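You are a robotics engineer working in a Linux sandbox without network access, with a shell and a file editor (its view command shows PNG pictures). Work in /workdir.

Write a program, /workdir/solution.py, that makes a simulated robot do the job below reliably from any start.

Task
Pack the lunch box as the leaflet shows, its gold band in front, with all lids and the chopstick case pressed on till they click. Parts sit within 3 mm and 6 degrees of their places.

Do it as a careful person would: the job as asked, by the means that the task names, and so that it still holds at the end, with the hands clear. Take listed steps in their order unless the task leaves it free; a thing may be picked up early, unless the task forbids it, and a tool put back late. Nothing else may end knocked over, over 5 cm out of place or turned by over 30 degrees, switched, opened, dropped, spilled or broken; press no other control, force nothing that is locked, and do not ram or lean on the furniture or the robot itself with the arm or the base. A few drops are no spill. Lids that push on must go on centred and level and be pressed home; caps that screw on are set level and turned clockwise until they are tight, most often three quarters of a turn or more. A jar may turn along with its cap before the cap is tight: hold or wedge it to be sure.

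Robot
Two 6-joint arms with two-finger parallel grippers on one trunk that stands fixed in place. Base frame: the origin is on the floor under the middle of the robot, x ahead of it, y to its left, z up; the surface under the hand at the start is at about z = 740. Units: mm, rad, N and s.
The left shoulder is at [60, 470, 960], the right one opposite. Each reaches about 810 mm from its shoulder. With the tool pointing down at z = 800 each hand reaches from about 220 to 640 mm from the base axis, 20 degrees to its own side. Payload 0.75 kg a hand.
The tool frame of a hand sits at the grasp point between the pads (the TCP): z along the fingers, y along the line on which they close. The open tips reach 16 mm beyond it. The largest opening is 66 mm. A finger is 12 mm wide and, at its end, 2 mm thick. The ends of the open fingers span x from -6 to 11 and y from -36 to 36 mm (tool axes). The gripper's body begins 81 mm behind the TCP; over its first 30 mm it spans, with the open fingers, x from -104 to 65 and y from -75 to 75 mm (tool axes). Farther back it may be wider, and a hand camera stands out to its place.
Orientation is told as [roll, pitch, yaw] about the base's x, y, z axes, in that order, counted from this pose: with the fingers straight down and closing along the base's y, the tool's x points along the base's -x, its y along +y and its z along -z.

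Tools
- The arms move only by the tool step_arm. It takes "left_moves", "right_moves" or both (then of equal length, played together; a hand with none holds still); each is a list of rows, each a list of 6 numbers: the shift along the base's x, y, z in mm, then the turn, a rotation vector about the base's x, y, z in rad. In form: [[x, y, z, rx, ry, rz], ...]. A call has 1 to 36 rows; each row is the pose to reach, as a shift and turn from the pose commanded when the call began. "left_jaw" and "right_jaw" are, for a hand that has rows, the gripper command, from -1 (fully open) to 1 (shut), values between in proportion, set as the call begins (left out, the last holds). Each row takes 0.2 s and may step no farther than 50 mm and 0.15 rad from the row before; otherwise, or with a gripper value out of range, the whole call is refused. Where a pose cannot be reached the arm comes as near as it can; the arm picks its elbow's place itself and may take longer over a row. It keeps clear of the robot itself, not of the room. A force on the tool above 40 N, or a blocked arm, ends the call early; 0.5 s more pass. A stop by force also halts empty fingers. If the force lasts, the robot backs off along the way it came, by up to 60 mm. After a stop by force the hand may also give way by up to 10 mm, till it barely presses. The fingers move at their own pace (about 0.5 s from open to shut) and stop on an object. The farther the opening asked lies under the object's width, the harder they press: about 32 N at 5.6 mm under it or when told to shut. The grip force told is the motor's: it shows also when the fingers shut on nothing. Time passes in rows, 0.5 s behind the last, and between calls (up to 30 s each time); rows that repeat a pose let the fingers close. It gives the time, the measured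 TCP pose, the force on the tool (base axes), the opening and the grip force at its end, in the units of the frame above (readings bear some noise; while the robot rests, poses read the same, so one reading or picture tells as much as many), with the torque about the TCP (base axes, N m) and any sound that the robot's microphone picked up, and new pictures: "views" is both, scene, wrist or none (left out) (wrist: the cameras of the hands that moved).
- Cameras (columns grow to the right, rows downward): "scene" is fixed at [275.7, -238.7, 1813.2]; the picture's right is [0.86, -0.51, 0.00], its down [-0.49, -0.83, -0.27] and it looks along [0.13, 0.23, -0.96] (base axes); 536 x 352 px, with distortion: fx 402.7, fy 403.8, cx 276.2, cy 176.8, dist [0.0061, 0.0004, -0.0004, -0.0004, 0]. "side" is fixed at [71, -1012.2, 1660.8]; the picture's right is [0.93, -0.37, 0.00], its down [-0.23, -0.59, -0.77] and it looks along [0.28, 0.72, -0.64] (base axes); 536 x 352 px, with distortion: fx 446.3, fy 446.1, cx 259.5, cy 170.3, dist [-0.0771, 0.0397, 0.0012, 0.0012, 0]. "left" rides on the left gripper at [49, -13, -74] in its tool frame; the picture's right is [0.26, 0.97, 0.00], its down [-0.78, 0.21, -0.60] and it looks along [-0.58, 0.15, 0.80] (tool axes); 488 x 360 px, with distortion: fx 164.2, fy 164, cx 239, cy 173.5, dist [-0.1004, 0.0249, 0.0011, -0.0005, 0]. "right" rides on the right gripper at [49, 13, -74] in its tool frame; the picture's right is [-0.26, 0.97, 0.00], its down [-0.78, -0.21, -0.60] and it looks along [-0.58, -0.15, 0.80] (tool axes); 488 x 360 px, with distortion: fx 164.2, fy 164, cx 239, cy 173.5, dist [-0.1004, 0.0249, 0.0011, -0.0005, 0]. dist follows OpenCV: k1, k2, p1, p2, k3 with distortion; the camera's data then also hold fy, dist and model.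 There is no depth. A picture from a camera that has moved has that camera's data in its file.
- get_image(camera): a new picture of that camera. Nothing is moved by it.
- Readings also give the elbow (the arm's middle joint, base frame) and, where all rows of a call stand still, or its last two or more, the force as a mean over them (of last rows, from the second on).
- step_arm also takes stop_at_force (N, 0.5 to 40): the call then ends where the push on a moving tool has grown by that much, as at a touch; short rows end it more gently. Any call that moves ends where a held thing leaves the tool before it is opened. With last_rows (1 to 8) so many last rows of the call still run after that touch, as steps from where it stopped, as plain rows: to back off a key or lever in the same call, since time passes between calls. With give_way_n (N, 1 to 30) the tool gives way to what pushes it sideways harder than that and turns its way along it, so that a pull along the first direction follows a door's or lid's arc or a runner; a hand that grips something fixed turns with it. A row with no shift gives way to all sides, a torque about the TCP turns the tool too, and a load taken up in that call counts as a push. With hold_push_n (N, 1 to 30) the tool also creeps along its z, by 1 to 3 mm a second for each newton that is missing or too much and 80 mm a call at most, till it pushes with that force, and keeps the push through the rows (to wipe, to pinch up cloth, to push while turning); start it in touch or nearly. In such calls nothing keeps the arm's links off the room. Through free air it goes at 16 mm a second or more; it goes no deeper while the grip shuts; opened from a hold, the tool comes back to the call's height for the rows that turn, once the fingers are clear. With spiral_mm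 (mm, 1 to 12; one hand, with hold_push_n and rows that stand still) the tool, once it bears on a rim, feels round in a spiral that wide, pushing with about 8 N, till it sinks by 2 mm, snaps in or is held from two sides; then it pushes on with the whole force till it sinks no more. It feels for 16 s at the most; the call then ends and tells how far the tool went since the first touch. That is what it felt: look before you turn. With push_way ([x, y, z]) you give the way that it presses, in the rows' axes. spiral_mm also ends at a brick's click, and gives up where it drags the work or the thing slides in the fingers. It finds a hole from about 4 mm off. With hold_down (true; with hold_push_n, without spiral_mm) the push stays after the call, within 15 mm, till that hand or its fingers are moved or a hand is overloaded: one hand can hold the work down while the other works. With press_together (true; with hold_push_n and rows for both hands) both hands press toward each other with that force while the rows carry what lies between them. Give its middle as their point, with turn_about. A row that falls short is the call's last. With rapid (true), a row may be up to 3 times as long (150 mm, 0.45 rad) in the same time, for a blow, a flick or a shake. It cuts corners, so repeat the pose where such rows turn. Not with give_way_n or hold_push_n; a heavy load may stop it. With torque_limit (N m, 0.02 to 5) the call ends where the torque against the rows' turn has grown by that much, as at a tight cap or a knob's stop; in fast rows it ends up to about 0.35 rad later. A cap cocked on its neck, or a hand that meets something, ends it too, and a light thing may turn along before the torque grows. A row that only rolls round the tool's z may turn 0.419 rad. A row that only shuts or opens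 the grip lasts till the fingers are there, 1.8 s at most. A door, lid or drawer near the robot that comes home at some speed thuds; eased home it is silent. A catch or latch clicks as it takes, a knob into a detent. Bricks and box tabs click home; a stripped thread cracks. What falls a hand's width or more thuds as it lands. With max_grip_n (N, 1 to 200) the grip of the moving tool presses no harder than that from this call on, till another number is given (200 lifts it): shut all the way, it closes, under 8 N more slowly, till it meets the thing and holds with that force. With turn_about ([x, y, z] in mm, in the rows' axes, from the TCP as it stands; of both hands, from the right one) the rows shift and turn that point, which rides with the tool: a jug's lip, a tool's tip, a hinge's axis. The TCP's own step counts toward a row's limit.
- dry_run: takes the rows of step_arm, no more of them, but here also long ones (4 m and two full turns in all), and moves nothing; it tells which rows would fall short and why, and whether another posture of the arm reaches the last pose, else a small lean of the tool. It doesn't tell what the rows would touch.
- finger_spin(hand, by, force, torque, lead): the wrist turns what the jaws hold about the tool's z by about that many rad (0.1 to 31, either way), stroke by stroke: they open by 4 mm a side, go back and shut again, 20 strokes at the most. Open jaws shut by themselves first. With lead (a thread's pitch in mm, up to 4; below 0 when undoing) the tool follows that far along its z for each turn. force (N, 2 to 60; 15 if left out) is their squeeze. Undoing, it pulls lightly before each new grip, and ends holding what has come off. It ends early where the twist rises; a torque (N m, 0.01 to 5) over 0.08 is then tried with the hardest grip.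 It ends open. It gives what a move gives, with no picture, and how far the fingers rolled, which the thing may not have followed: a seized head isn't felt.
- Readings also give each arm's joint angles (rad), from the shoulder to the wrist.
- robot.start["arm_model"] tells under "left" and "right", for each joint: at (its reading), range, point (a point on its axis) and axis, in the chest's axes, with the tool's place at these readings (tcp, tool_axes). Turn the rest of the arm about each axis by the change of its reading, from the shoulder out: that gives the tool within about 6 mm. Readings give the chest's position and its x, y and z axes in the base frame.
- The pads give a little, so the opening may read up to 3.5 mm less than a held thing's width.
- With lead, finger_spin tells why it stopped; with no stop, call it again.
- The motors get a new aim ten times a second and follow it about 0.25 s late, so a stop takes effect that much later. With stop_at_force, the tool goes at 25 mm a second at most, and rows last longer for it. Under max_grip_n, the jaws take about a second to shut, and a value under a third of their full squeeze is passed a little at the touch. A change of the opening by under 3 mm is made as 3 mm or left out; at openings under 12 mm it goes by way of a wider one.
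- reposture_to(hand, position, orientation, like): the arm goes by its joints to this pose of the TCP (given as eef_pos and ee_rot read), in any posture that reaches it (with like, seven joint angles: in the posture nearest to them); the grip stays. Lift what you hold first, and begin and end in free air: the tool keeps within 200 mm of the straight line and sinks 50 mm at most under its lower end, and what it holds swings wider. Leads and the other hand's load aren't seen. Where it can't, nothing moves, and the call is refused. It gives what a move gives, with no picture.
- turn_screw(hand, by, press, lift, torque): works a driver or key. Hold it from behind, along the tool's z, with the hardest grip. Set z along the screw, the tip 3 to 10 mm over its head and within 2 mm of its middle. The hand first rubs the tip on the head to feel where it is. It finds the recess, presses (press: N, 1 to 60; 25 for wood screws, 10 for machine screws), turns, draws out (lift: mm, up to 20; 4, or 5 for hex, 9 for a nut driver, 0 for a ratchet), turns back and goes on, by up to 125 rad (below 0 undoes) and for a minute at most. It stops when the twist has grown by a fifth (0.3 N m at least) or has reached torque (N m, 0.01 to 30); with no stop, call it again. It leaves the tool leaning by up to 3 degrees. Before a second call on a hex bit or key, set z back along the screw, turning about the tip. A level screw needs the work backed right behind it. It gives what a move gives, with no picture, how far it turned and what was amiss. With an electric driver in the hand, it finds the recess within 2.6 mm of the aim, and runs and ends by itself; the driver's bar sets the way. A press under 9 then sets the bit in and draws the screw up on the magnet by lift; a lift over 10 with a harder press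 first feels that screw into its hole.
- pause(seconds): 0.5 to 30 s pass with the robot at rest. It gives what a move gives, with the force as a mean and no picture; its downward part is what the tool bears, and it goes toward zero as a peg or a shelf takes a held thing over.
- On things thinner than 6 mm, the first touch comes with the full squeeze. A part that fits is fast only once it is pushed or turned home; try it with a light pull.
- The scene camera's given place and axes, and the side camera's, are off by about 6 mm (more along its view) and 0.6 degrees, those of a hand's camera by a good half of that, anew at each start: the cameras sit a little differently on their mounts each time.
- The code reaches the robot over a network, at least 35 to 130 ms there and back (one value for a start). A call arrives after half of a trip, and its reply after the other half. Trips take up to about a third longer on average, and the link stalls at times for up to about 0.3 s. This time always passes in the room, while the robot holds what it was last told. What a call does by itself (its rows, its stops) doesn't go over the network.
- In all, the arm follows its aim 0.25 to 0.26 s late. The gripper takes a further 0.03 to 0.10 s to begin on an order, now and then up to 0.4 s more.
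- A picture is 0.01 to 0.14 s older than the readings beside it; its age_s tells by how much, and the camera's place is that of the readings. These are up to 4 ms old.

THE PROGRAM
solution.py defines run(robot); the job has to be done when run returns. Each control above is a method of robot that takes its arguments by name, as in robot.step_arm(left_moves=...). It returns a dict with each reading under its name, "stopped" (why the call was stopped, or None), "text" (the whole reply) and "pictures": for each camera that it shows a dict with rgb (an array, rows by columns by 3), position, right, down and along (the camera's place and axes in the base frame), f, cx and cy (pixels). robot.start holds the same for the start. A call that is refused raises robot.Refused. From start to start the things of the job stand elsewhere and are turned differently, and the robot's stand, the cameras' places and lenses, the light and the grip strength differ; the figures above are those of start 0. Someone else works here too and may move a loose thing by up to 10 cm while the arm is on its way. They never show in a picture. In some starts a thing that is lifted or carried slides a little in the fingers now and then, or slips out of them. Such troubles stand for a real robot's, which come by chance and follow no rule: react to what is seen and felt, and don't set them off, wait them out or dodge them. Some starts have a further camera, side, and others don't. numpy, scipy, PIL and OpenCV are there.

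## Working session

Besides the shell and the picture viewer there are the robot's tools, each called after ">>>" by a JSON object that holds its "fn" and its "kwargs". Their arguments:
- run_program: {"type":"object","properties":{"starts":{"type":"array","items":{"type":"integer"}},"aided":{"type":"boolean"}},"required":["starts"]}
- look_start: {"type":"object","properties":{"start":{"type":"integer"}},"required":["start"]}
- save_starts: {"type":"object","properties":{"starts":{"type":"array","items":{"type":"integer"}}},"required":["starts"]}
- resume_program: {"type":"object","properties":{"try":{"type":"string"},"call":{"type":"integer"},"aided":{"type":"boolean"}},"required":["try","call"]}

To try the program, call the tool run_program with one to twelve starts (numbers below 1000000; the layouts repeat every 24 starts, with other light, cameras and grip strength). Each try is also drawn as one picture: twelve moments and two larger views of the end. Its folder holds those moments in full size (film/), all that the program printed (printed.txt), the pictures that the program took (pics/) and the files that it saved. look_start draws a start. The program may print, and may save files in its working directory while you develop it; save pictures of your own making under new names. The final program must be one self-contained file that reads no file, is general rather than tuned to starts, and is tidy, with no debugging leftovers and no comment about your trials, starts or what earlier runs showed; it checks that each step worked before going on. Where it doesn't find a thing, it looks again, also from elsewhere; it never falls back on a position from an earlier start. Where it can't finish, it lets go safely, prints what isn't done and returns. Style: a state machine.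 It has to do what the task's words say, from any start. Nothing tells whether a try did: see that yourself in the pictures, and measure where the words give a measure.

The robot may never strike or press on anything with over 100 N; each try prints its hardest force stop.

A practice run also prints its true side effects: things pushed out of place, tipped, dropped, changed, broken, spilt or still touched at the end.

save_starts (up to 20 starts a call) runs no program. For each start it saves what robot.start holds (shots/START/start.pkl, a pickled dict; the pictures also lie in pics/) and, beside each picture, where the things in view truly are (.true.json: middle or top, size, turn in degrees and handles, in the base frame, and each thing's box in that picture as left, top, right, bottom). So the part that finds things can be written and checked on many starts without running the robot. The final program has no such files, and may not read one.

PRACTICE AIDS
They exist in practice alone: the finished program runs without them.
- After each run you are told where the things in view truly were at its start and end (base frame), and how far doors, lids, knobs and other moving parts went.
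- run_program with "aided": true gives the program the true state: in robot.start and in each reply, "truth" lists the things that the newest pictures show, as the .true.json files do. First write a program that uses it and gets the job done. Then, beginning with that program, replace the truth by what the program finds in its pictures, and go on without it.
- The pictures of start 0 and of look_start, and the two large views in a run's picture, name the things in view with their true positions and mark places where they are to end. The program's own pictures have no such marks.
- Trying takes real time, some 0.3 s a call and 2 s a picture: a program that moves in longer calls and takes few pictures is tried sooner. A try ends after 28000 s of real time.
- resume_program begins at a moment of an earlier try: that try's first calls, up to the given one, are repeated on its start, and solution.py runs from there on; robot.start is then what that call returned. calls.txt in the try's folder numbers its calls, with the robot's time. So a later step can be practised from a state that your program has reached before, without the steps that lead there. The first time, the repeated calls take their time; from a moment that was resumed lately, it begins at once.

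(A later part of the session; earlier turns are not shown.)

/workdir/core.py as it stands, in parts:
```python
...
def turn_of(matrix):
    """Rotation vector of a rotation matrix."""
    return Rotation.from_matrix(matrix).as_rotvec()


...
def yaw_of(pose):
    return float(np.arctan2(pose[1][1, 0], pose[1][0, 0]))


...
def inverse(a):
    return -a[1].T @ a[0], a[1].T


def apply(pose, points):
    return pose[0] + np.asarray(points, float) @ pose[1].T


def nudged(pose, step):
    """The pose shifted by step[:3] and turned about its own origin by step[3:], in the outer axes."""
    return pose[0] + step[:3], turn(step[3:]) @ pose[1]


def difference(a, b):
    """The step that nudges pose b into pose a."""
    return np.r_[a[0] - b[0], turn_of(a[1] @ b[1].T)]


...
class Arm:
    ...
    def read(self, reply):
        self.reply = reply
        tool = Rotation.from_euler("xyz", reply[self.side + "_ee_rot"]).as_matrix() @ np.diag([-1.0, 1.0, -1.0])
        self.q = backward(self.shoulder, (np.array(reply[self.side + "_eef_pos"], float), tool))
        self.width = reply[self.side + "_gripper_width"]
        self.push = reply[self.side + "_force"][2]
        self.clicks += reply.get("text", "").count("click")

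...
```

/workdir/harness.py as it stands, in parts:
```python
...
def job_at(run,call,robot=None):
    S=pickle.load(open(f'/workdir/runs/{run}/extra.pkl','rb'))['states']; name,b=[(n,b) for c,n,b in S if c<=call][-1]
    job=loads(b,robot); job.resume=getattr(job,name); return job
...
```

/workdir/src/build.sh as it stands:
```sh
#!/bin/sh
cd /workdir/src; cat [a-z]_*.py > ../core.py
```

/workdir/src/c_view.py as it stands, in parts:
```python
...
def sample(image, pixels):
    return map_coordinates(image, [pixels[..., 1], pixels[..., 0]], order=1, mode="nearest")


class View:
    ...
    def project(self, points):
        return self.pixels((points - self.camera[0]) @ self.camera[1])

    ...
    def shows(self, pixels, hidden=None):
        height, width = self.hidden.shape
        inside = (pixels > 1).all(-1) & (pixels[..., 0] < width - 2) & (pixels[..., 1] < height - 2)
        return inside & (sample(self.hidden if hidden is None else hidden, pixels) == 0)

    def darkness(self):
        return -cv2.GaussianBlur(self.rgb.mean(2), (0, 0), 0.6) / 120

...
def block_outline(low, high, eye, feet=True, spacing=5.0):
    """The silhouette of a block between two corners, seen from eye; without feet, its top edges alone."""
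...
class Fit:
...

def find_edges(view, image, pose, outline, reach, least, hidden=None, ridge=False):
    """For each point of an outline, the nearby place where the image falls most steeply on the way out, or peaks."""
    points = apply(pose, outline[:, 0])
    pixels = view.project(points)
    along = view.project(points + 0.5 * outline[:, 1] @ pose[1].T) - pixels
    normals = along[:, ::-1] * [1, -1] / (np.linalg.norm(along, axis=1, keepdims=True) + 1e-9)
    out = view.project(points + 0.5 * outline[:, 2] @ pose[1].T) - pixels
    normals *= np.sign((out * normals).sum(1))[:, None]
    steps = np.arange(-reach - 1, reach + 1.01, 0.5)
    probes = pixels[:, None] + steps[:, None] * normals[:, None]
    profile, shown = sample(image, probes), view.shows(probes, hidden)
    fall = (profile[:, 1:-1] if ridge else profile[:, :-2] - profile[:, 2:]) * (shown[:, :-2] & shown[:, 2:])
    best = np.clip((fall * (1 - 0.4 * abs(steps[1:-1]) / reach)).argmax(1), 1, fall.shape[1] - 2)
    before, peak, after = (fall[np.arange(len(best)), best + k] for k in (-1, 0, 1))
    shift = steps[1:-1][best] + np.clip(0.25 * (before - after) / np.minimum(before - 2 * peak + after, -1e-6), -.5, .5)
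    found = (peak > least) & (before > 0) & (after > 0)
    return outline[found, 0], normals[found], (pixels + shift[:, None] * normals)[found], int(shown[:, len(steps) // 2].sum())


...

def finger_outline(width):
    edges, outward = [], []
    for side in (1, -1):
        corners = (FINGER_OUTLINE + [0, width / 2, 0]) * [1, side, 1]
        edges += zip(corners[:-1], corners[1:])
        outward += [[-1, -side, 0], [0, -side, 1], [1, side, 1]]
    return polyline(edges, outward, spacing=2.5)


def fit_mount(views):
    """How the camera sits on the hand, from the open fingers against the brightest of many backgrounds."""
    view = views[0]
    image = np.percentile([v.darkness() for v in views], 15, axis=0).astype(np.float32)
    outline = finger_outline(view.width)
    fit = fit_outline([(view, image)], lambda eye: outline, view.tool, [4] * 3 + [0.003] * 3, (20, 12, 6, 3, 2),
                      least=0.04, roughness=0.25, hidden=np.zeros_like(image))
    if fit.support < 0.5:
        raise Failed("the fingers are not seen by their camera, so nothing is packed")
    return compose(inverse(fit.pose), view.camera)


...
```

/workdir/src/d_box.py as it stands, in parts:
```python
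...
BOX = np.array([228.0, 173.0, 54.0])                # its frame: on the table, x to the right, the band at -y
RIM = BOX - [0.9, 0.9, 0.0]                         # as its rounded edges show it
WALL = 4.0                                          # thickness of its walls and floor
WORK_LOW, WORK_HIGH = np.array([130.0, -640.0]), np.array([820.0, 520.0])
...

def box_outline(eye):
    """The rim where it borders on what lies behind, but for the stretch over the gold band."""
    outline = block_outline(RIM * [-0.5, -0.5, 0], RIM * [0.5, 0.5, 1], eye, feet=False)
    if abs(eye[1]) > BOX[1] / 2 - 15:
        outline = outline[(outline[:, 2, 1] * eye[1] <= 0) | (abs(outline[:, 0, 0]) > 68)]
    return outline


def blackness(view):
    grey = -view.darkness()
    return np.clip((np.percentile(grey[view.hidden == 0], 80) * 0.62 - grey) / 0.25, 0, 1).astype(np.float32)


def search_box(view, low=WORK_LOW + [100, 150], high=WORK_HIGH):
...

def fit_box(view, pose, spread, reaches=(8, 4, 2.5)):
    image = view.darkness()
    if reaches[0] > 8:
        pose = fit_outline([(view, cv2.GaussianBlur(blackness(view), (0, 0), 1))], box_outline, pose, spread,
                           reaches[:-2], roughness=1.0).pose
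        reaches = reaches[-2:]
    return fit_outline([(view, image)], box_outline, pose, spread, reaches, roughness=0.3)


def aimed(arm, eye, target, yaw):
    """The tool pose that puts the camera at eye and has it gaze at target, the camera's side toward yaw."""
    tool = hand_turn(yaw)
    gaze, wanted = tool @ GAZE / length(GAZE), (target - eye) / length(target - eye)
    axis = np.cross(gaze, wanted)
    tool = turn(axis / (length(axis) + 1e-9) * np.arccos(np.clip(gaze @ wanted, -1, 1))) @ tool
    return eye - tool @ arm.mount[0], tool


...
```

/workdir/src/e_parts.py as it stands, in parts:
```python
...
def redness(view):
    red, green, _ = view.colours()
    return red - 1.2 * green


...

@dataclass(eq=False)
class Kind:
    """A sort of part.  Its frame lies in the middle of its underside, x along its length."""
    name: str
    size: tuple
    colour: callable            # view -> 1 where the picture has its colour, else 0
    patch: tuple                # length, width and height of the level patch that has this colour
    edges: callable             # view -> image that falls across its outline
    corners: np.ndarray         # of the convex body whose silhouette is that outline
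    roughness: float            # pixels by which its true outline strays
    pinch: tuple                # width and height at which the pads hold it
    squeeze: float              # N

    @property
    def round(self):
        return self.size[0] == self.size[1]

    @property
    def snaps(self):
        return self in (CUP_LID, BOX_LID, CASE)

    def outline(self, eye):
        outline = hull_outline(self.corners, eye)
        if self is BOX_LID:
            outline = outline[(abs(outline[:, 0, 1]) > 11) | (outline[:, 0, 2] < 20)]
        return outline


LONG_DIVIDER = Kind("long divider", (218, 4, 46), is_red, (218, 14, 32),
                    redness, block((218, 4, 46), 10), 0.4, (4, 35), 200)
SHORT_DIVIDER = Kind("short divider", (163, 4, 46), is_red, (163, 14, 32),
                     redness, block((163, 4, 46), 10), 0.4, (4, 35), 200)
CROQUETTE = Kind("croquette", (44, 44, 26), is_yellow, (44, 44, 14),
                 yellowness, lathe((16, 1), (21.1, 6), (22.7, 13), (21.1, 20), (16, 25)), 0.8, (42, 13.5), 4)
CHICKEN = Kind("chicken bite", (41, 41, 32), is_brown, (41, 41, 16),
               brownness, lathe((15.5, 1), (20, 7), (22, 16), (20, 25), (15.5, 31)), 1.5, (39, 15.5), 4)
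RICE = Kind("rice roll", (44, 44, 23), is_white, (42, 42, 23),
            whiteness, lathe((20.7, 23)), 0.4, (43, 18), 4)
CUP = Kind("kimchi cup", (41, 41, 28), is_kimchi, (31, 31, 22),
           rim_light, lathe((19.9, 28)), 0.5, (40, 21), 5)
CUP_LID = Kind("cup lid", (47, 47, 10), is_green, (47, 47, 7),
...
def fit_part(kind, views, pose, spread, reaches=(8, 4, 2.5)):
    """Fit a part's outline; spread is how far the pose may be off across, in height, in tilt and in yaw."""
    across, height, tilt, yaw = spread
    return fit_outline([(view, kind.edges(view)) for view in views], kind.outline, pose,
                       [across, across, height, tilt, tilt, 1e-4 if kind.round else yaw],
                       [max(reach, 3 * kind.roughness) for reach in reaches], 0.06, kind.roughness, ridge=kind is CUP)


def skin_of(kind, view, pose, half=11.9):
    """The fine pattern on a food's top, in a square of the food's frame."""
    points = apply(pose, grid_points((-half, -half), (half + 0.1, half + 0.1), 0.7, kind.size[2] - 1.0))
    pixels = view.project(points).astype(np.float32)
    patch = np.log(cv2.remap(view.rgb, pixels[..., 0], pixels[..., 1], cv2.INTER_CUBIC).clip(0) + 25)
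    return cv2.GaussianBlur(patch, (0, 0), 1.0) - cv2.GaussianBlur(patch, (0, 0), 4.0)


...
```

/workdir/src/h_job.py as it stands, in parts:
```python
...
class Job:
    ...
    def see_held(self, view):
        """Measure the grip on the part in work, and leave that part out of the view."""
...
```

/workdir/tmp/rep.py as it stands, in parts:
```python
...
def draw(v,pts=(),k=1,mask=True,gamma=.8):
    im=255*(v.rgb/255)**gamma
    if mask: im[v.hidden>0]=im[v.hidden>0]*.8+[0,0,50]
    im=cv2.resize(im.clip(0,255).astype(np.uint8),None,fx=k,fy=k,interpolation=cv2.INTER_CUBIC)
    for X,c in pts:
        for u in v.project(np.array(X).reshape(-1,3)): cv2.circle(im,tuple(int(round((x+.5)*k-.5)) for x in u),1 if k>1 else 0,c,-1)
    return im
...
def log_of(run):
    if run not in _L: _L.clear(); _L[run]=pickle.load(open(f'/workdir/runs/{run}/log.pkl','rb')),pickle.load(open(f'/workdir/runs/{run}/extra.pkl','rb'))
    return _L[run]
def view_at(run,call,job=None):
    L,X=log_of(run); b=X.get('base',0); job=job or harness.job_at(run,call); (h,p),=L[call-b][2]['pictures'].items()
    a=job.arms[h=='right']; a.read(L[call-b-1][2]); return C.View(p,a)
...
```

View /workdir/tmp/a.png

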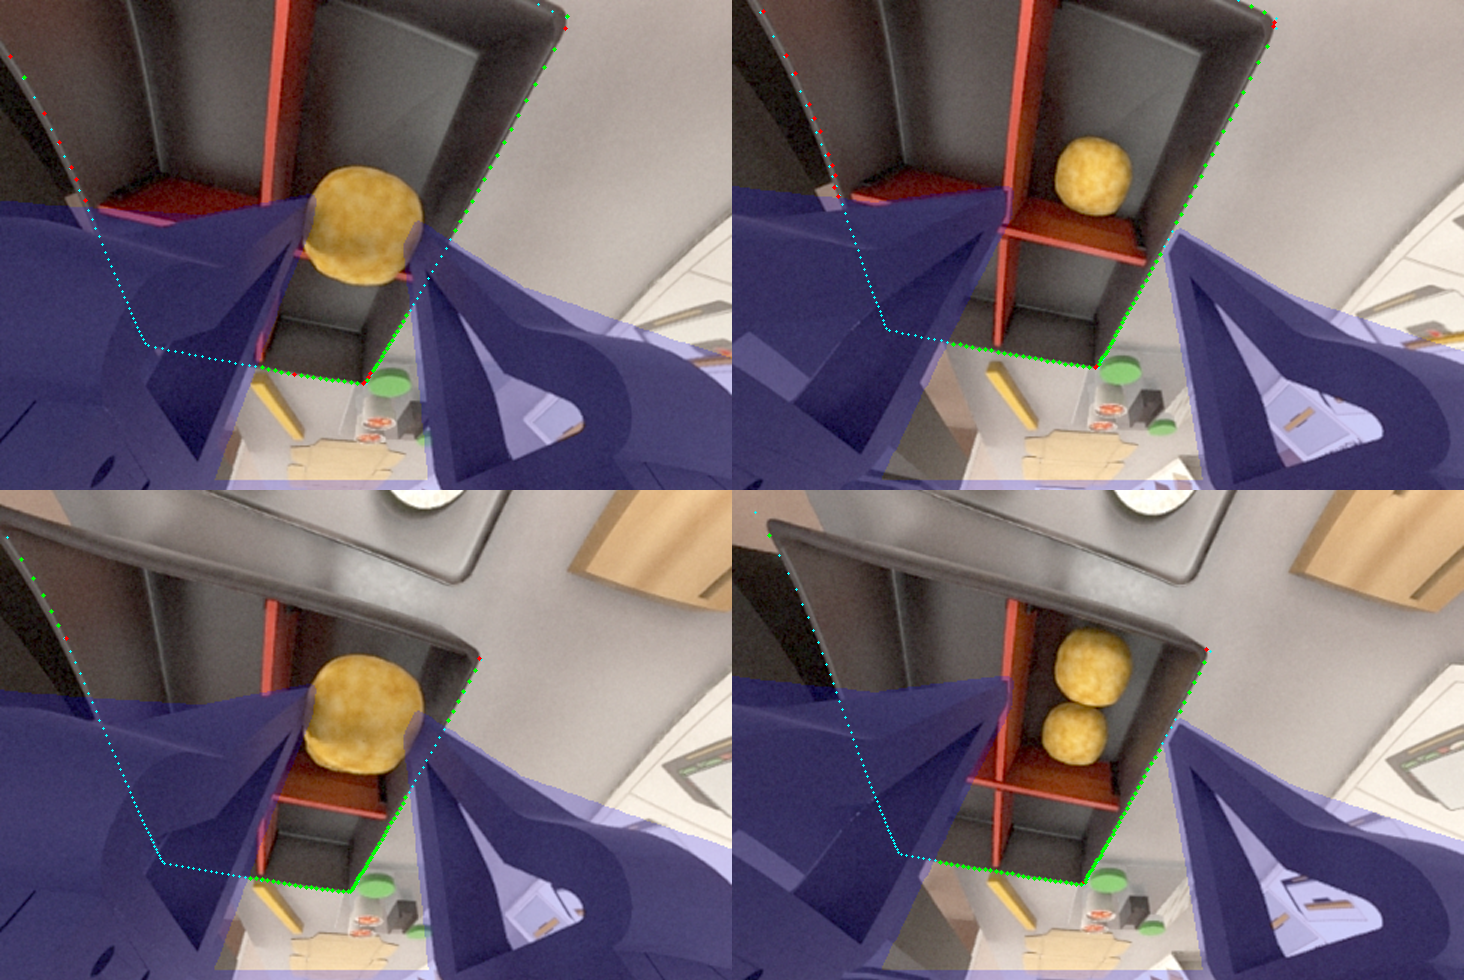

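```bash
cd /workdir/src; python - <<'E'
s=open('c_view.py').read()
a=s.index('def find_edges'); b=s.index('def finger_outline')
s=s[:a]+'''@dataclass
class Sight:
    """Edges of a body to be looked for in a view."""
    view: View
    image: np.ndarray           # falls across them on the way out of the body
    outline: callable           # the eye's place -> their points, in the body's axes
    hidden: np.ndarray = None   # where not to look, if not just behind the fingers
    ridge: bool = False         # the image peaks on them instead

    def find(self, pose, reach, least):
        """For each point of the outline, the nearby place where the image shows such an edge most clearly."""
        view, outline = self.view, self.outline(apply(inverse(pose), self.view.camera[0]))
        points = apply(pose, outline[:, 0])
        pixels = view.project(points)
        along = view.project(points + 0.5 * outline[:, 1] @ pose[1].T) - pixels
        normals = along[:, ::-1] * [1, -1] / (np.linalg.norm(along, axis=1, keepdims=True) + 1e-9)
        out = view.project(points + 0.5 * outline[:, 2] @ pose[1].T) - pixels
        normals *= np.sign((out * normals).sum(1))[:, None]
        steps = np.arange(-reach - 1, reach + 1.01, 0.5)
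        probes = pixels[:, None] + steps[:, None] * normals[:, None]
        profile, shown = sample(self.image, probes), view.shows(probes, self.hidden)
        fall = (profile[:, 1:-1] if self.ridge else profile[:, :-2] - profile[:, 2:]) * (shown[:, :-2] & shown[:, 2:])
        best = np.clip((fall * (1 - 0.4 * abs(steps[1:-1]) / reach)).argmax(1), 1, fall.shape[1] - 2)
        before, peak, after = (fall[np.arange(len(best)), best + k] for k in (-1, 0, 1))
        shift = steps[1:-1][best] + np.clip(0.25 * (before - after) / np.minimum(before - 2 * peak + after, -1e-6), -.5, .5)
        found = (peak > least) & (before > 0) & (after > 0)
        targets = pixels + shift[:, None] * normals
        return view, outline[found, 0], normals[found], targets[found], int(shown[:, len(steps) // 2].sum())


def fit_outline(sights, pose, spread, reaches=(8, 4, 2.5), least=0.08, roughness=0.4):
    """Move a body's pose till its outline lies on the edges in these sights.

    spread is how far the given pose may be off, along and about the base's axes.  reaches are the widths
    searched, in pixels; roughness is how far true edges stray.
    """
    guess, prior = pose, np.diag(1 / np.square(spread))
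    information, errors, shown = np.zeros((6, 6)), np.zeros(0), 0
    for reach in reaches:
        edges = [sight.find(pose, reach, least) for sight in sights]
        shown = sum(edge[4] for edge in edges)

        def misses(trial):
            return np.concatenate([((view.project(apply(trial, points)) - targets) * normals).sum(1)
                                   for view, points, normals, targets, _ in edges])
        errors = misses(pose)
        slope = np.array([(misses(nudged(pose, 1e-4 * e)) - errors) / 1e-4 for e in np.eye(6)]).T
        for width in np.geomspace(reach, max(roughness, reach / 6), 6):
            weights = 1 / (1 + (errors / (2 * width)) ** 2) ** 2 / (2 * max(roughness, width / 3)) ** 2
            information = slope.T @ (slope * weights[:, None])
            pull = slope.T @ (weights * errors) + prior @ difference(pose, guess)
            pose = nudged(pose, -np.linalg.solve(information + prior, pull))
            errors = misses(pose)
    count = int((abs(errors) < 2 * roughness).sum())
    return Fit(pose, information, count / max(shown, 1), count)


'''+s[b:]
s=s.replace('''    outline = finger_outline(view.width)
    fit = fit_outline([(view, image)], lambda eye: outline, view.tool, [4] * 3 + [0.003] * 3, (20, 12, 6, 3, 2),
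                      least=0.04, roughness=0.25, hidden=np.zeros_like(image))
''','''    sight = Sight(view, image, lambda eye: finger_outline(view.width), hidden=np.zeros_like(image))
    fit = fit_outline([sight], view.tool, [4] * 3 + [0.003] * 3, (20, 12, 6, 3, 2), least=0.04, roughness=0.25)
''')
open('c_view.py','w').write(s)
s=open('d_box.py').read()
a=s.index('def fit_box'); b=s.index('def aimed')
s=s[:a]+'''def fit_box(view, pose, spread, reaches=(8, 4, 2.5), extras=()):
    """Fit the rim wherever something bright lies beside it, and the extra sights with it."""
    black = blackness(view)
    if reaches[0] > 8:
        pose = fit_outline([Sight(view, cv2.GaussianBlur(black, (0, 0), 1), box_outline)], pose, spread, reaches[:-2],
                           roughness=1.0).pose
        reaches = reaches[-2:]
    hidden = np.maximum(view.hidden, cv2.erode(black, np.ones((7, 7))) > 0)
    return fit_outline([Sight(view, view.darkness(), box_outline, hidden), *extras], pose, spread, reaches, roughness=0.3)


'''+s[b:]
open('d_box.py','w').write(s)
s=open('e_parts.py').read()
a=s.index('    return fit_outline([(view, kind.edges'); b=s.index('def skin_of')
s=s[:a]+'''    return fit_outline([Sight(view, kind.edges(view), kind.outline, ridge=kind is CUP) for view in views], pose,
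                       [across, across, height, tilt, tilt, 1e-4 if kind.round else yaw],
                       [max(reach, 3 * kind.roughness) for reach in reaches], 0.06, kind.roughness)


def divider_sight(view, part):
    """The top edge of a packed divider, in the box's axes."""
    def outline(eye):
        half = np.array(part.kind.size) * [0.5, 0.5, 1]
        edges = block_outline(half * [-1, -1, 0], half, apply(inverse(part.place), eye), feet=False)
        edges = edges[(edges[:, 2, 0] == 0) & (abs(edges[:, 0, 0]) > 8)]
        return edges @ part.place[1].T + [part.place[0], np.zeros(3), np.zeros(3)]
    return Sight(view, redness(view), outline)


'''+s[b:]
open('e_parts.py','w').write(s)
E
sh build.sh; cd ../tmp; cat > b2.py <<'E'
from rep import *
import re
run=sys.argv[1]; calls=[int(m) for m in re.findall(r'\[(\d+) \d+s\] box ',open(f'/workdir/runs/{run}/dbg.txt').read())]
for c in calls[1:]:
    j=harness.job_at(run,c-1); v=view_at(run,c,j); box=j.scene.box
    if j.resume.__name__=='carry': j.see_held(v)
    out=f'{c} {v.arm.side[0]} {j.part.kind.name[:6] if j.part else "":6}'
    for ex in ([],[C.divider_sight(v,p) for p in j.scene.parts[:2] if p.packed]):
        f=C.fit_box(v,box,[3,3,.7,.002,.002,.02],extras=ex); cov=np.linalg.inv(f.information+np.diag(1/np.square([3,3,.7,.002,.002,.02])))
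        out+=' | %.1f %.1f %.1f t%2.0f %2.0f y%.0f s%.2f n%d'%(*(f.pose[0]-[300,-20,740]),*(C.turn_of(f.pose[1]@box[1].T)[:2]*1000),(C.yaw_of(f.pose)+1.7)*1000,f.support,f.count)+' sd%.1f %.1f'%tuple(np.sqrt(np.diag(cov))[:2])
    print(out)
E
cat >> ../src/e_parts.py <<'E'
E
python - <<'E'
import re
s=open('/workdir/src/h_job.py').read()
print(s.count('fit_outline'))
E
python b2.py 020_start7
```

```text
0
282 r        | 185.5 -10.6 1.1 t-1 -0 y128 s0.08 n7 sd1.3 1.6 | 185.5 -10.6 1.1 t-1 -0 y128 s0.08 n7 sd1.3 1.6
323 l long d | 4.8 1.6 -0.5 t 0  0 y9 s0.95 n56 sd0.1 0.2 | 4.8 1.6 -0.5 t 0  0 y9 s0.95 n56 sd0.1 0.2
327 l long d | 5.0 3.6 -0.8 t-0  0 y8 s0.97 n36 sd0.4 3.0 | 5.0 3.6 -0.8 t-0  0 y8 s0.97 n36 sd0.4 3.0
353 l long d | 5.2 1.8 -0.8 t-0  1 y7 s0.94 n62 sd0.1 0.5 | 5.2 1.8 -0.8 t-0  1 y7 s0.94 n62 sd0.1 0.5
372 l short  | 5.9 2.3 -0.6 t-0  0 y11 s0.87 n41 sd0.2 0.3 | 6.3 3.4 1.3 t 1  0 y10 s0.94 n77 sd0.1 0.2
376 l short  | 5.5 1.6 -0.5 t-0  1 y9 s0.96 n44 sd0.2 0.2 | 6.2 2.6 0.8 t 1  0 y13 s0.87 n67 sd0.1 0.2
403 l short  | 5.2 2.0 -0.9 t 0  1 y9 s0.93 n64 sd0.2 0.2 | 5.5 2.1 -0.9 t 1  2 y12 s0.96 n82 sd0.1 0.2
420 l croque | 4.5 2.4 -0.7 t 1  0 y9 s0.91 n50 sd0.1 0.2 | 4.3 2.2 -0.5 t 3 -1 y11 s0.92 n76 sd0.1 0.1
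424 l croque | 4.3 2.2 -0.6 t 0  0 y9 s0.87 n46 sd0.2 0.2 | 4.2 2.2 -0.5 t 1  0 y9 s0.90 n60 sd0.1 0.2
434 l croque | 6.3 2.2 -1.0 t 0  0 y2 s0.90 n65 sd0.1 0.2 | 6.4 1.6 -1.3 t 1  1 y1 s0.91 n108 sd0.1 0.2
450 l croque | 5.6 3.4 -0.8 t-0 -0 y0 s0.89 n40 sd0.2 0.9 | 5.7 3.3 -0.8 t-0  1 y-2 s0.89 n56 sd0.2 0.8
454 l croque | 5.4 3.7 -0.3 t 0 -0 y1 s0.88 n43 sd0.2 1.6 | 5.5 0.3 -1.4 t 2  0 y0 s0.90 n70 sd0.1 0.4
463 l croque | 6.8 3.2 -0.9 t-0  0 y-7 s0.91 n63 sd0.1 1.0 | 6.5 1.7 -1.0 t 3 -1 y-7 s0.94 n109 sd0.1 0.3
479 l chicke | 8.4 2.8 -0.2 t-0  0 y-2 s0.75 n46 sd0.3 0.1 | 8.1 2.9 0.4 t-2  0 y-1 s0.78 n76 sd0.2 0.1
483 l chicke | 8.4 2.8 -0.5 t-0  0 y-3 s0.87 n53 sd0.3 0.1 | 7.8 2.7 -0.1 t-3  0 y-0 s0.77 n77 sd0.1 0.1
495 l chicke | 9.4 1.9 -0.8 t-1  1 y2 s0.84 n77 sd0.1 0.1 | 8.8 1.9 0.7 t-5  0 y3 s0.70 n105 sd0.1 0.1
514 l chicke | 8.8 2.0 -0.3 t 0 -0 y2 s0.80 n20 sd0.4 3.0 | 8.0 2.0 1.4 t 0 -1 y2 s0.82 n58 sd0.1 0.1
518 l chicke | 8.4 2.3 -0.1 t 0  0 y1 s0.94 n30 sd0.3 1.0 | 8.0 2.1 0.6 t 4 -0 y3 s0.94 n66 sd0.1 0.1
530 l chicke | 8.5 2.6 -0.1 t 0  0 y2 s0.92 n49 sd0.3 0.9 | 8.8 1.5 -0.9 t 0  1 y2 s0.96 n94 sd0.1 0.1
548 l rice r | 7.5 1.2 -0.8 t 1 -0 y0 s0.96 n74 sd0.2 0.1 | 8.5 1.1 -1.2 t-1  3 y2 s0.84 n89 sd0.2 0.1
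552 l rice r | 7.5 0.8 -0.5 t 1 -1 y1 s0.97 n62 sd0.2 0.1 | 8.4 0.6 -0.6 t 1  4 y5 s0.89 n83 sd0.2 0.1
561 l rice r | 7.6 0.9 -0.6 t 1  0 y1 s0.94 n89 sd0.1 0.1 | 8.2 0.8 -0.5 t 1  4 y2 s0.80 n119 sd0.1 0.1
578 l rice r | 6.6 3.2 -0.3 t 0  0 y1 s0.96 n43 sd0.7 1.2 | 8.5 1.4 -1.3 t-1  1 y9 s0.90 n65 sd0.3 1.0
582 l rice r | 7.4 1.9 -0.5 t-0 -0 y9 s0.89 n39 sd0.5 1.4 | 8.4 -1.1 -1.6 t 1  0 y6 s0.90 n76 sd0.2 0.6
591 l rice r | 7.0 1.6 -1.1 t 2  0 y-0 s0.95 n79 sd0.1 0.7 | 7.3 0.5 -0.9 t 5  4 y-2 s0.75 n109 sd0.1 0.4
609 r kimchi | 7.4 3.8 -1.1 t-0  0 y3 s0.84 n59 sd0.2 0.1 | 8.0 3.5 -1.3 t 2  4 y6 s0.62 n68 sd0.2 0.1
613 r kimchi | 7.8 3.6 -0.7 t 0  0 y3 s0.93 n57 sd0.1 0.6 | 8.5 5.1 -1.1 t-0  4 y8 s0.69 n68 sd0.2 0.3
623 r kimchi | 8.0 4.0 -0.8 t 0  0 y4 s0.96 n75 sd0.1 0.6 | 8.2 3.9 -0.4 t-0  7 y4 s0.73 n97 sd0.1 0.3
639 r kimchi | 6.9 2.8 -0.6 t-0  0 y-3 s0.85 n33 sd0.4 1.5 | 8.0 2.8 -1.0 t 2  2 y-5 s0.58 n37 sd0.4 1.4
643 r kimchi | 7.4 2.3 -0.7 t-0  0 y-4 s0.82 n37 sd0.4 1.4 | 9.1 5.2 -1.2 t 2  3 y-1 s0.67 n58 sd0.3 0.6
652 r kimchi | 7.6 3.8 -0.8 t 0  0 y-2 s0.93 n55 sd0.2 1.0 | 8.3 4.3 -0.4 t 2  4 y-5 s0.65 n72 sd0.2 0.5
668 r cup li | 7.6 3.7 -1.1 t-0  1 y3 s0.87 n66 sd0.2 0.1 | 8.4 3.5 -1.4 t 3  4 y4 s0.75 n82 sd0.2 0.1
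672 r cup li | 7.6 3.9 -0.8 t 0  1 y4 s0.95 n57 sd0.1 0.6 | 7.7 2.2 -0.3 t 3  7 y4 s0.77 n68 sd0.1 0.6
719 r cup li | 7.9 4.3 -0.9 t-0  0 y2 s0.96 n76 sd0.1 0.5 | 8.2 4.8 -0.6 t-1  7 y3 s0.65 n88 sd0.1 0.2
736 r cup li | 7.4 4.1 -0.5 t-0  0 y-6 s0.88 n28 sd0.4 1.4 | 8.2 4.9 -0.4 t 1  1 y-15 s0.60 n44 sd0.4 0.7
740 r cup li | 7.5 4.4 -0.5 t-0  0 y-4 s0.93 n41 sd0.3 1.3 | 8.8 5.9 -0.9 t 2  4 y-0 s0.71 n61 sd0.3 0.5
785 r cup li | 7.8 5.0 -0.5 t-0 -0 y-5 s0.80 n40 sd0.3 1.0 | 9.5 6.9 -1.2 t 2  4 y-3 s0.72 n72 sd0.3 0.5
806 r box li | 7.7 5.0 -0.0 t-0  0 y2 s0.50 n25 sd0.6 3.0 | 7.5 5.0 0.3 t-0 -0 y1 s0.32 n25 sd0.6 3.0
810 r box li | 7.9 4.9 -0.0 t-0  0 y1 s0.42 n22 sd0.7 3.0 | 7.6 5.0 0.3 t-0 -0 y1 s0.27 n23 sd0.5 3.0
```

```bash
cd /workdir/tmp; python - <<'E'
from rep import *
last=None
L,X=log_of('020_start7')
for c,(n,k,r) in enumerate(L):
    if c>280 and 'truth' in r:
        s=[(t['centre'],t['yaw'],t['tilt']) for nm in ('lunch box','long divider','short divider') for t in r['truth'] if t['name']==nm]
        if len(s)==3 and s[0]!=last: print(c,s); last=s[0]
print([t for t in L[700][2]['truth'] if 'div' in t['name']])
E
cat > b3.py <<'E'
from rep import *
run=sys.argv[1]; ims=[]
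for c in map(int,sys.argv[2:]):
    j=harness.job_at(run,c-1); v=view_at(run,c,j); box=j.scene.box
    f=C.fit_box(v,box,[4,4,.5,.002,.002,.03]); k=3; P=[]
    for p in j.scene.parts[:2]:
        P.append((C.apply(f.pose,C.divider_sight(v,p).outline(C.apply(C.inverse(f.pose),v.camera[0]))[:,0]),(0,255,255)))
    im=draw(v,P,k=k,gamma=.7,mask=False); r=cv2.resize((128+200*C.redness(v)).clip(0,255).astype(np.uint8),None,fx=k,fy=k)
    ims.append(im[:800,350:1100])
cv2.imwrite('a.png',np.hstack(ims)[...,::-1])
E
python b3.py 020_start7 623 561
```

```text
281 [([298.0, -16.0, 767.0], -96.0, 0), ([529.0, 234.0, 767.0], -95.0, 0), ([481.0, 238.0, 767.0], -95.0, 0)]
334 [([298.0, -15.0, 767.0], -96.0, 0), ([297.0, -14.0, 808.0], -96.0, 0), ([480.0, 238.0, 767.0], -94.0, 0)]
429 [([300.0, -15.0, 767.0], -97.0, 0), ([300.0, -15.0, 767.0], -97.0, 2), ([300.0, -15.0, 767.0], -6.0, 0)]
458 [([301.0, -15.0, 767.0], -97.0, 0), ([301.0, -15.0, 767.0], -97.0, 2), ([301.0, -15.0, 767.0], -7.0, 0)]
490 [([302.0, -16.0, 767.0], -97.0, 0), ([301.0, -16.0, 767.0], -97.0, 2), ([302.0, -15.0, 767.0], -7.0, 0)]
708 [([302.0, -15.0, 767.0], -97.0, 0), ([302.0, -15.0, 767.0], -97.0, 0), ([302.0, -15.0, 767.0], -7.0, 0)]
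823 [([302.0, -14.0, 767.0], -97.0, 0), ([303.0, -14.0, 767.0], -97.0, 0), ([302.0, -14.0, 767.0], -7.0, 0)]
826 [([309.0, -19.0, 767.0], -99.0, 0), ([309.0, -19.0, 767.0], -99.0, 0), ([309.0, -19.0, 767.0], -9.0, 0)]
828 [([304.0, -27.0, 773.0], -101.0, 2), ([305.0, -27.0, 773.0], -101.0, 2), ([304.0, -27.0, 773.0], -11.0, 2)]
829 [([303.0, -38.0, 787.0], -103.0, 5), ([304.0, -38.0, 787.0], -103.0, 5), ([304.0, -38.0, 787.0], -13.0, 5)]
830 [([302.0, -41.0, 781.0], -103.0, 6), ([303.0, -41.0, 781.0], -103.0, 6), ([302.0, -41.0, 781.0], -13.0, 6)]
831 [([297.0, -46.0, 787.0], -103.0, 7), ([297.0, -46.0, 787.0], -103.0, 7), ([297.0, -46.0, 787.0], -14.0, 7)]
832 [([294.0, -37.0, 785.0], -99.0, 6), ([295.0, -37.0, 785.0], -99.0, 6), ([295.0, -36.0, 785.0], -9.0, 6)]
[{'name': 'long divider', 'centre': [302.0, -16.0, 767.0], 'size': [218.0, 4.0, 46.0], 'yaw': -97.0, 'tilt': 0, 'foot_top_z': [744.0, 790.0]}, {'name': 'short divider', 'centre': [302.0, -15.0, 767.0], 'size': [163.0, 4.0, 46.0], 'yaw': -7.0, 'tilt': 0, 'foot_top_z': [744.0, 790.0]}]
```

View /workdir/tmp/a.png

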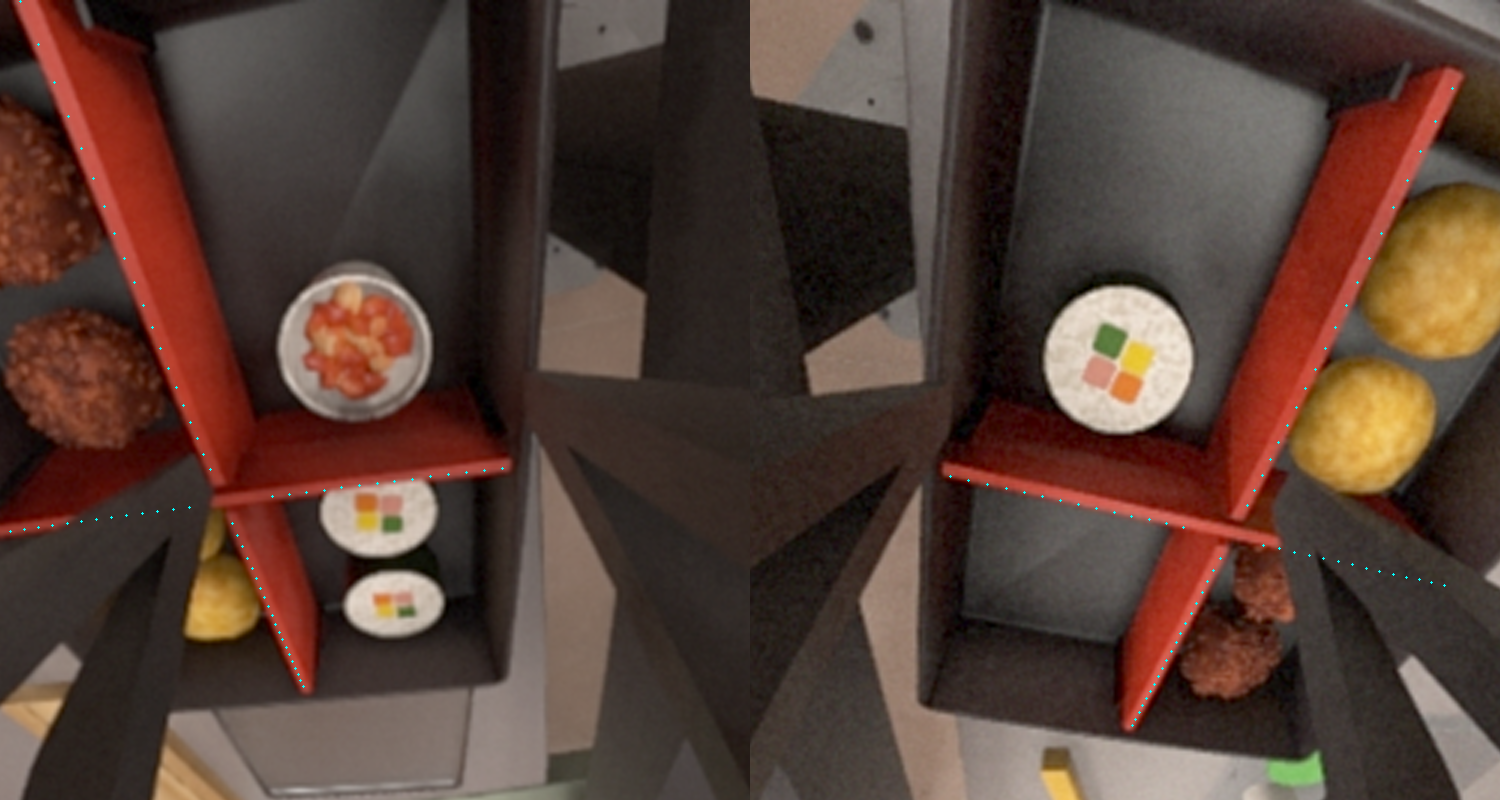

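```bash
cd /workdir; grep -h level runs/*/dbg.txt | head -30; cd src; python - <<'E'
s=open('e_parts.py').read()
a=s.index('def divider_sight'); b=s.index('def skin_of')
open('e_parts.py','w').write(s[:a]+s[b:])
s=open('d_box.py').read()
s=s.replace("RIM = BOX - [0.9, 0.9, 0.0]                         # as its rounded edges show it\n","FILLET = 2.0                                        # radius of its edges\nBLEED = 0.001                                       # angle by which bright things spill over dark ones\n")
a=s.index('def box_outline'); b=s.index('def blackness')
s=s[:a]+'''def box_outline(eye):
    """The rounded rim where it borders on what lies behind, but for the stretch over the gold band."""
    outline = block_outline(BOX * [-0.5, -0.5, 0], BOX * [0.5, 0.5, 1], eye, feet=False)
    if abs(eye[1]) > BOX[1] / 2 - 15:
        outline = outline[(outline[:, 2, 1] * eye[1] <= 0) | (abs(outline[:, 0, 0]) > 68)]
    points, along, out = np.moveaxis(outline, 1, 0)
    normals = np.cross(along, points - eye)
    normals /= np.linalg.norm(normals, axis=1, keepdims=True) * np.sign((normals * out).sum(1, keepdims=True))
    outline[:, 0] += FILLET * (normals - out) - BLEED * np.linalg.norm(points - eye, axis=1, keepdims=True) * normals
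    return outline


'''+s[b:]
s=s.replace("def fit_box(view, pose, spread, reaches=(8, 4, 2.5), extras=()):","def fit_box(view, pose, spread, reaches=(8, 4, 2.5)):").replace(", and the extra sights with it.",".").replace("box_outline, hidden), *extras]","box_outline, hidden)]")
open('d_box.py','w').write(s)
E
sh build.sh; grep -n RIM *.py; cd ../tmp; cat > b4.py <<'E'
from rep import *
import re
run='020_start7'; calls=[int(m) for m in re.findall(r'\[(\d+) \d+s\] box ',open(f'/workdir/runs/{run}/dbg.txt').read())]
D=[]
for c in calls[2:-2]:
    j=harness.job_at(run,c-1); v=view_at(run,c,j)
    if j.resume.__name__=='carry': j.see_held(v)
    D.append((c,v,j.scene.box))
L,X=log_of(run); j=harness.job_at(run,150); far=[view_at(run,c,j) for c in range(8,66) if L[c][0]=='get_image']; box0=j.scene.box
for C.FILLET,C.BLEED in ((0,0),(1,0),(2,0),(3,0),(0,.001),(1,.001),(2,.001),(1,.002),(2,.002),(1,.003),(0,.003)):
    R=[]
    for c,v,box in D:
        sp=[3,3,3,.002,.002,.02]; f=C.fit_box(v,box,sp); sd=np.sqrt(np.diag(np.linalg.inv(f.information+np.diag(1/np.square(sp)))))
        R.append((v.arm.sign,f.pose[0][2]-740,sd[2],f.support))
    R=np.array(R); F=[C.fit_box(v,box0,[3,3,5,.006,.006,.02]) for v in far]; z=np.array([f.pose[0][2]-740 for f in F])
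    print(C.FILLET,C.BLEED,[(R[(R[:,0]==s)&(R[:,2]<.4),1].mean().round(2).item(),R[(R[:,0]==s)&(R[:,2]<.4),1].std().round(2).item()) for s in (1,-1)],R[:,3].mean().round(3),'far',np.median(z[:10]).round(2),np.median(z[10:]).round(2),np.mean([f.support for f in F]).round(3))
E
python b4.py
```

```text
[74 128s] level left 8.87 0.0
[83 144s] level right 1.91 0.0
[81 158s] level left 1.81 0.0 0.0
[92 180s] level right 1.86 0.0 0.0
[80 153s] level left 1.57 [441.9  20.2 744. ]
[91 176s] level right 1.98 [437.3 -89.7 744. ]
[143 283s] level left -0.76 [346.4 256.7 744. ]
[78 153s] level left 1.61 [440.8  20.5 744. ]
[89 175s] level right 2.1 [436.3 -89.4 744. ]
[141 284s] level left -1.18 [346.8 257.  744. ]
[290 540s] level right -0.11 [268.8 -67.5 744. ]
[300 561s] level left 0.82 [281.8  41.7 744. ]
0 0 [(-1.1, 0.77), (-1.57, 0.23)] 0.902 far -3.24 -3.03 0.932
1 0 [(-0.45, 1.13), (-0.98, 0.21)] 0.899 far -2.58 -2.22 0.933
2 0 [(-0.19, 0.29), (-0.39, 0.2)] 0.904 far -1.92 -1.49 0.932
3 0 [(0.4, 0.26), (0.19, 0.19)] 0.902 far -1.14 -0.79 0.932
0 0.001 [(-0.98, 0.27), (-1.26, 0.16)] 0.904 far -2.39 -2.13 0.931
1 0.001 [(-0.43, 0.25), (-0.68, 0.16)] 0.899 far -1.71 -1.41 0.928
2 0.001 [(0.11, 0.28), (-0.09, 0.14)] 0.901 far -0.92 -0.77 0.928
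1 0.002 [(-0.13, 0.26), (-0.36, 0.09)] 0.897 far -0.81 -0.68 0.925
2 0.002 [(0.4, 0.32), (0.23, 0.08)] 0.898 far -0.02 -0.01 0.925
1 0.003 [(0.19, 0.26), (-0.05, 0.06)] 0.896 far 0.21 0.17 0.925
0 0.003 [(-0.41, 0.34), (-0.63, 0.05)] 0.903 far -0.55 -0.56 0.926
```

```bash
cd /workdir/src; sed -i 's/^FILLET = 2.0 /FILLET = 1.5 /; s/^BLEED = 0.001  /BLEED = 0.0023 /' d_box.py; sh build.sh; cd ../tmp; sed -i 's/for ex in (\[\],.*/for ex in (0,):/; s/,extras=ex//; s/calls\[1:\]/calls[2:]/' b2.py; python b2.py 020_start7 | paste - - 
```

```text
323 l long d | 4.8 1.7 0.5 t 0 -0 y8 s0.95 n56 sd0.1 0.2	327 l long d | 4.9 3.6 0.2 t-0  0 y8 s0.97 n36 sd0.4 3.0
353 l long d | 5.2 1.7 0.2 t-0  0 y8 s0.94 n62 sd0.1 0.5	372 l short  | 5.7 1.9 -0.0 t-0  0 y10 s0.87 n41 sd0.2 0.3
376 l short  | 5.6 1.6 0.5 t-0  1 y11 s0.93 n43 sd0.2 0.2	403 l short  | 5.3 2.0 0.0 t 1  1 y9 s0.94 n62 sd0.2 0.2
420 l croque | 4.5 2.3 0.3 t 1  0 y9 s0.89 n49 sd0.1 0.2	424 l croque | 4.4 2.1 0.2 t-0  0 y10 s0.85 n46 sd0.2 0.2
434 l croque | 6.4 2.1 -0.1 t 0  0 y3 s0.89 n64 sd0.1 0.2	450 l croque | 5.8 2.5 -0.1 t 0 -0 y2 s0.91 n40 sd0.2 0.9
454 l croque | 5.7 2.0 -0.1 t-0 -0 y2 s0.90 n46 sd0.2 1.6	463 l croque | 6.9 2.5 -0.2 t 0  1 y-5 s0.94 n64 sd0.1 1.0
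479 l chicke | 8.5 2.9 0.6 t 0 -0 y-2 s0.75 n45 sd0.3 0.1	483 l chicke | 8.4 2.9 0.3 t 0  0 y-3 s0.84 n51 sd0.3 0.1
495 l chicke | 9.5 2.1 0.1 t 0  0 y2 s0.83 n76 sd0.1 0.1	514 l chicke | 8.9 2.0 0.4 t-0  0 y-1 s0.80 n20 sd0.4 3.0
518 l chicke | 8.8 1.2 0.0 t 0  0 y1 s0.90 n28 sd0.3 1.0	530 l chicke | 8.7 1.4 0.0 t 0  1 y3 s0.94 n50 sd0.3 1.0
548 l rice r | 7.6 1.2 0.2 t 1 -0 y1 s0.95 n73 sd0.2 0.1	552 l rice r | 7.6 0.7 0.4 t 1 -1 y2 s0.95 n61 sd0.2 0.1
561 l rice r | 7.6 0.9 0.3 t 1 -1 y1 s0.96 n89 sd0.1 0.1	578 l rice r | 7.3 1.6 -0.1 t 0 -0 y0 s0.96 n43 sd0.7 1.2
582 l rice r | 7.4 0.6 -0.1 t-0 -0 y3 s0.91 n40 sd0.5 1.4	591 l rice r | 7.0 1.7 -0.1 t 1  0 y-1 s0.95 n79 sd0.1 0.6
609 r kimchi | 7.4 3.7 -0.1 t-0 -0 y4 s0.81 n56 sd0.2 0.1	613 r kimchi | 7.8 3.8 0.1 t 0  0 y4 s0.93 n57 sd0.1 0.6
623 r kimchi | 8.0 4.1 0.1 t 0  0 y5 s0.95 n74 sd0.1 0.6	639 r kimchi | 7.2 3.9 0.1 t 0 -0 y1 s0.82 n32 sd0.4 1.5
643 r kimchi | 7.6 3.5 0.0 t-0  0 y0 s0.82 n37 sd0.4 1.4	652 r kimchi | 7.6 4.6 -0.1 t 0  0 y0 s0.92 n54 sd0.2 1.0
668 r cup li | 7.6 3.7 -0.0 t-0  0 y4 s0.88 n67 sd0.2 0.1	672 r cup li | 7.5 4.1 0.1 t 0  0 y5 s0.93 n56 sd0.1 0.6
719 r cup li | 7.9 4.4 0.0 t-0  0 y3 s0.96 n76 sd0.1 0.5	736 r cup li | 7.6 4.7 0.1 t 0  0 y-2 s0.88 n29 sd0.4 1.2
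740 r cup li | 7.6 5.4 0.1 t 0 -0 y0 s0.89 n39 sd0.3 1.3	785 r cup li | 7.9 5.5 0.2 t 0 -0 y-1 s0.82 n41 sd0.3 1.0
806 r box li | 8.5 4.9 0.0 t-0  0 y2 s0.47 n24 sd0.7 3.0	810 r box li | 8.7 4.9 0.0 t-0 -0 y1 s0.42 n22 sd0.7 3.0
```

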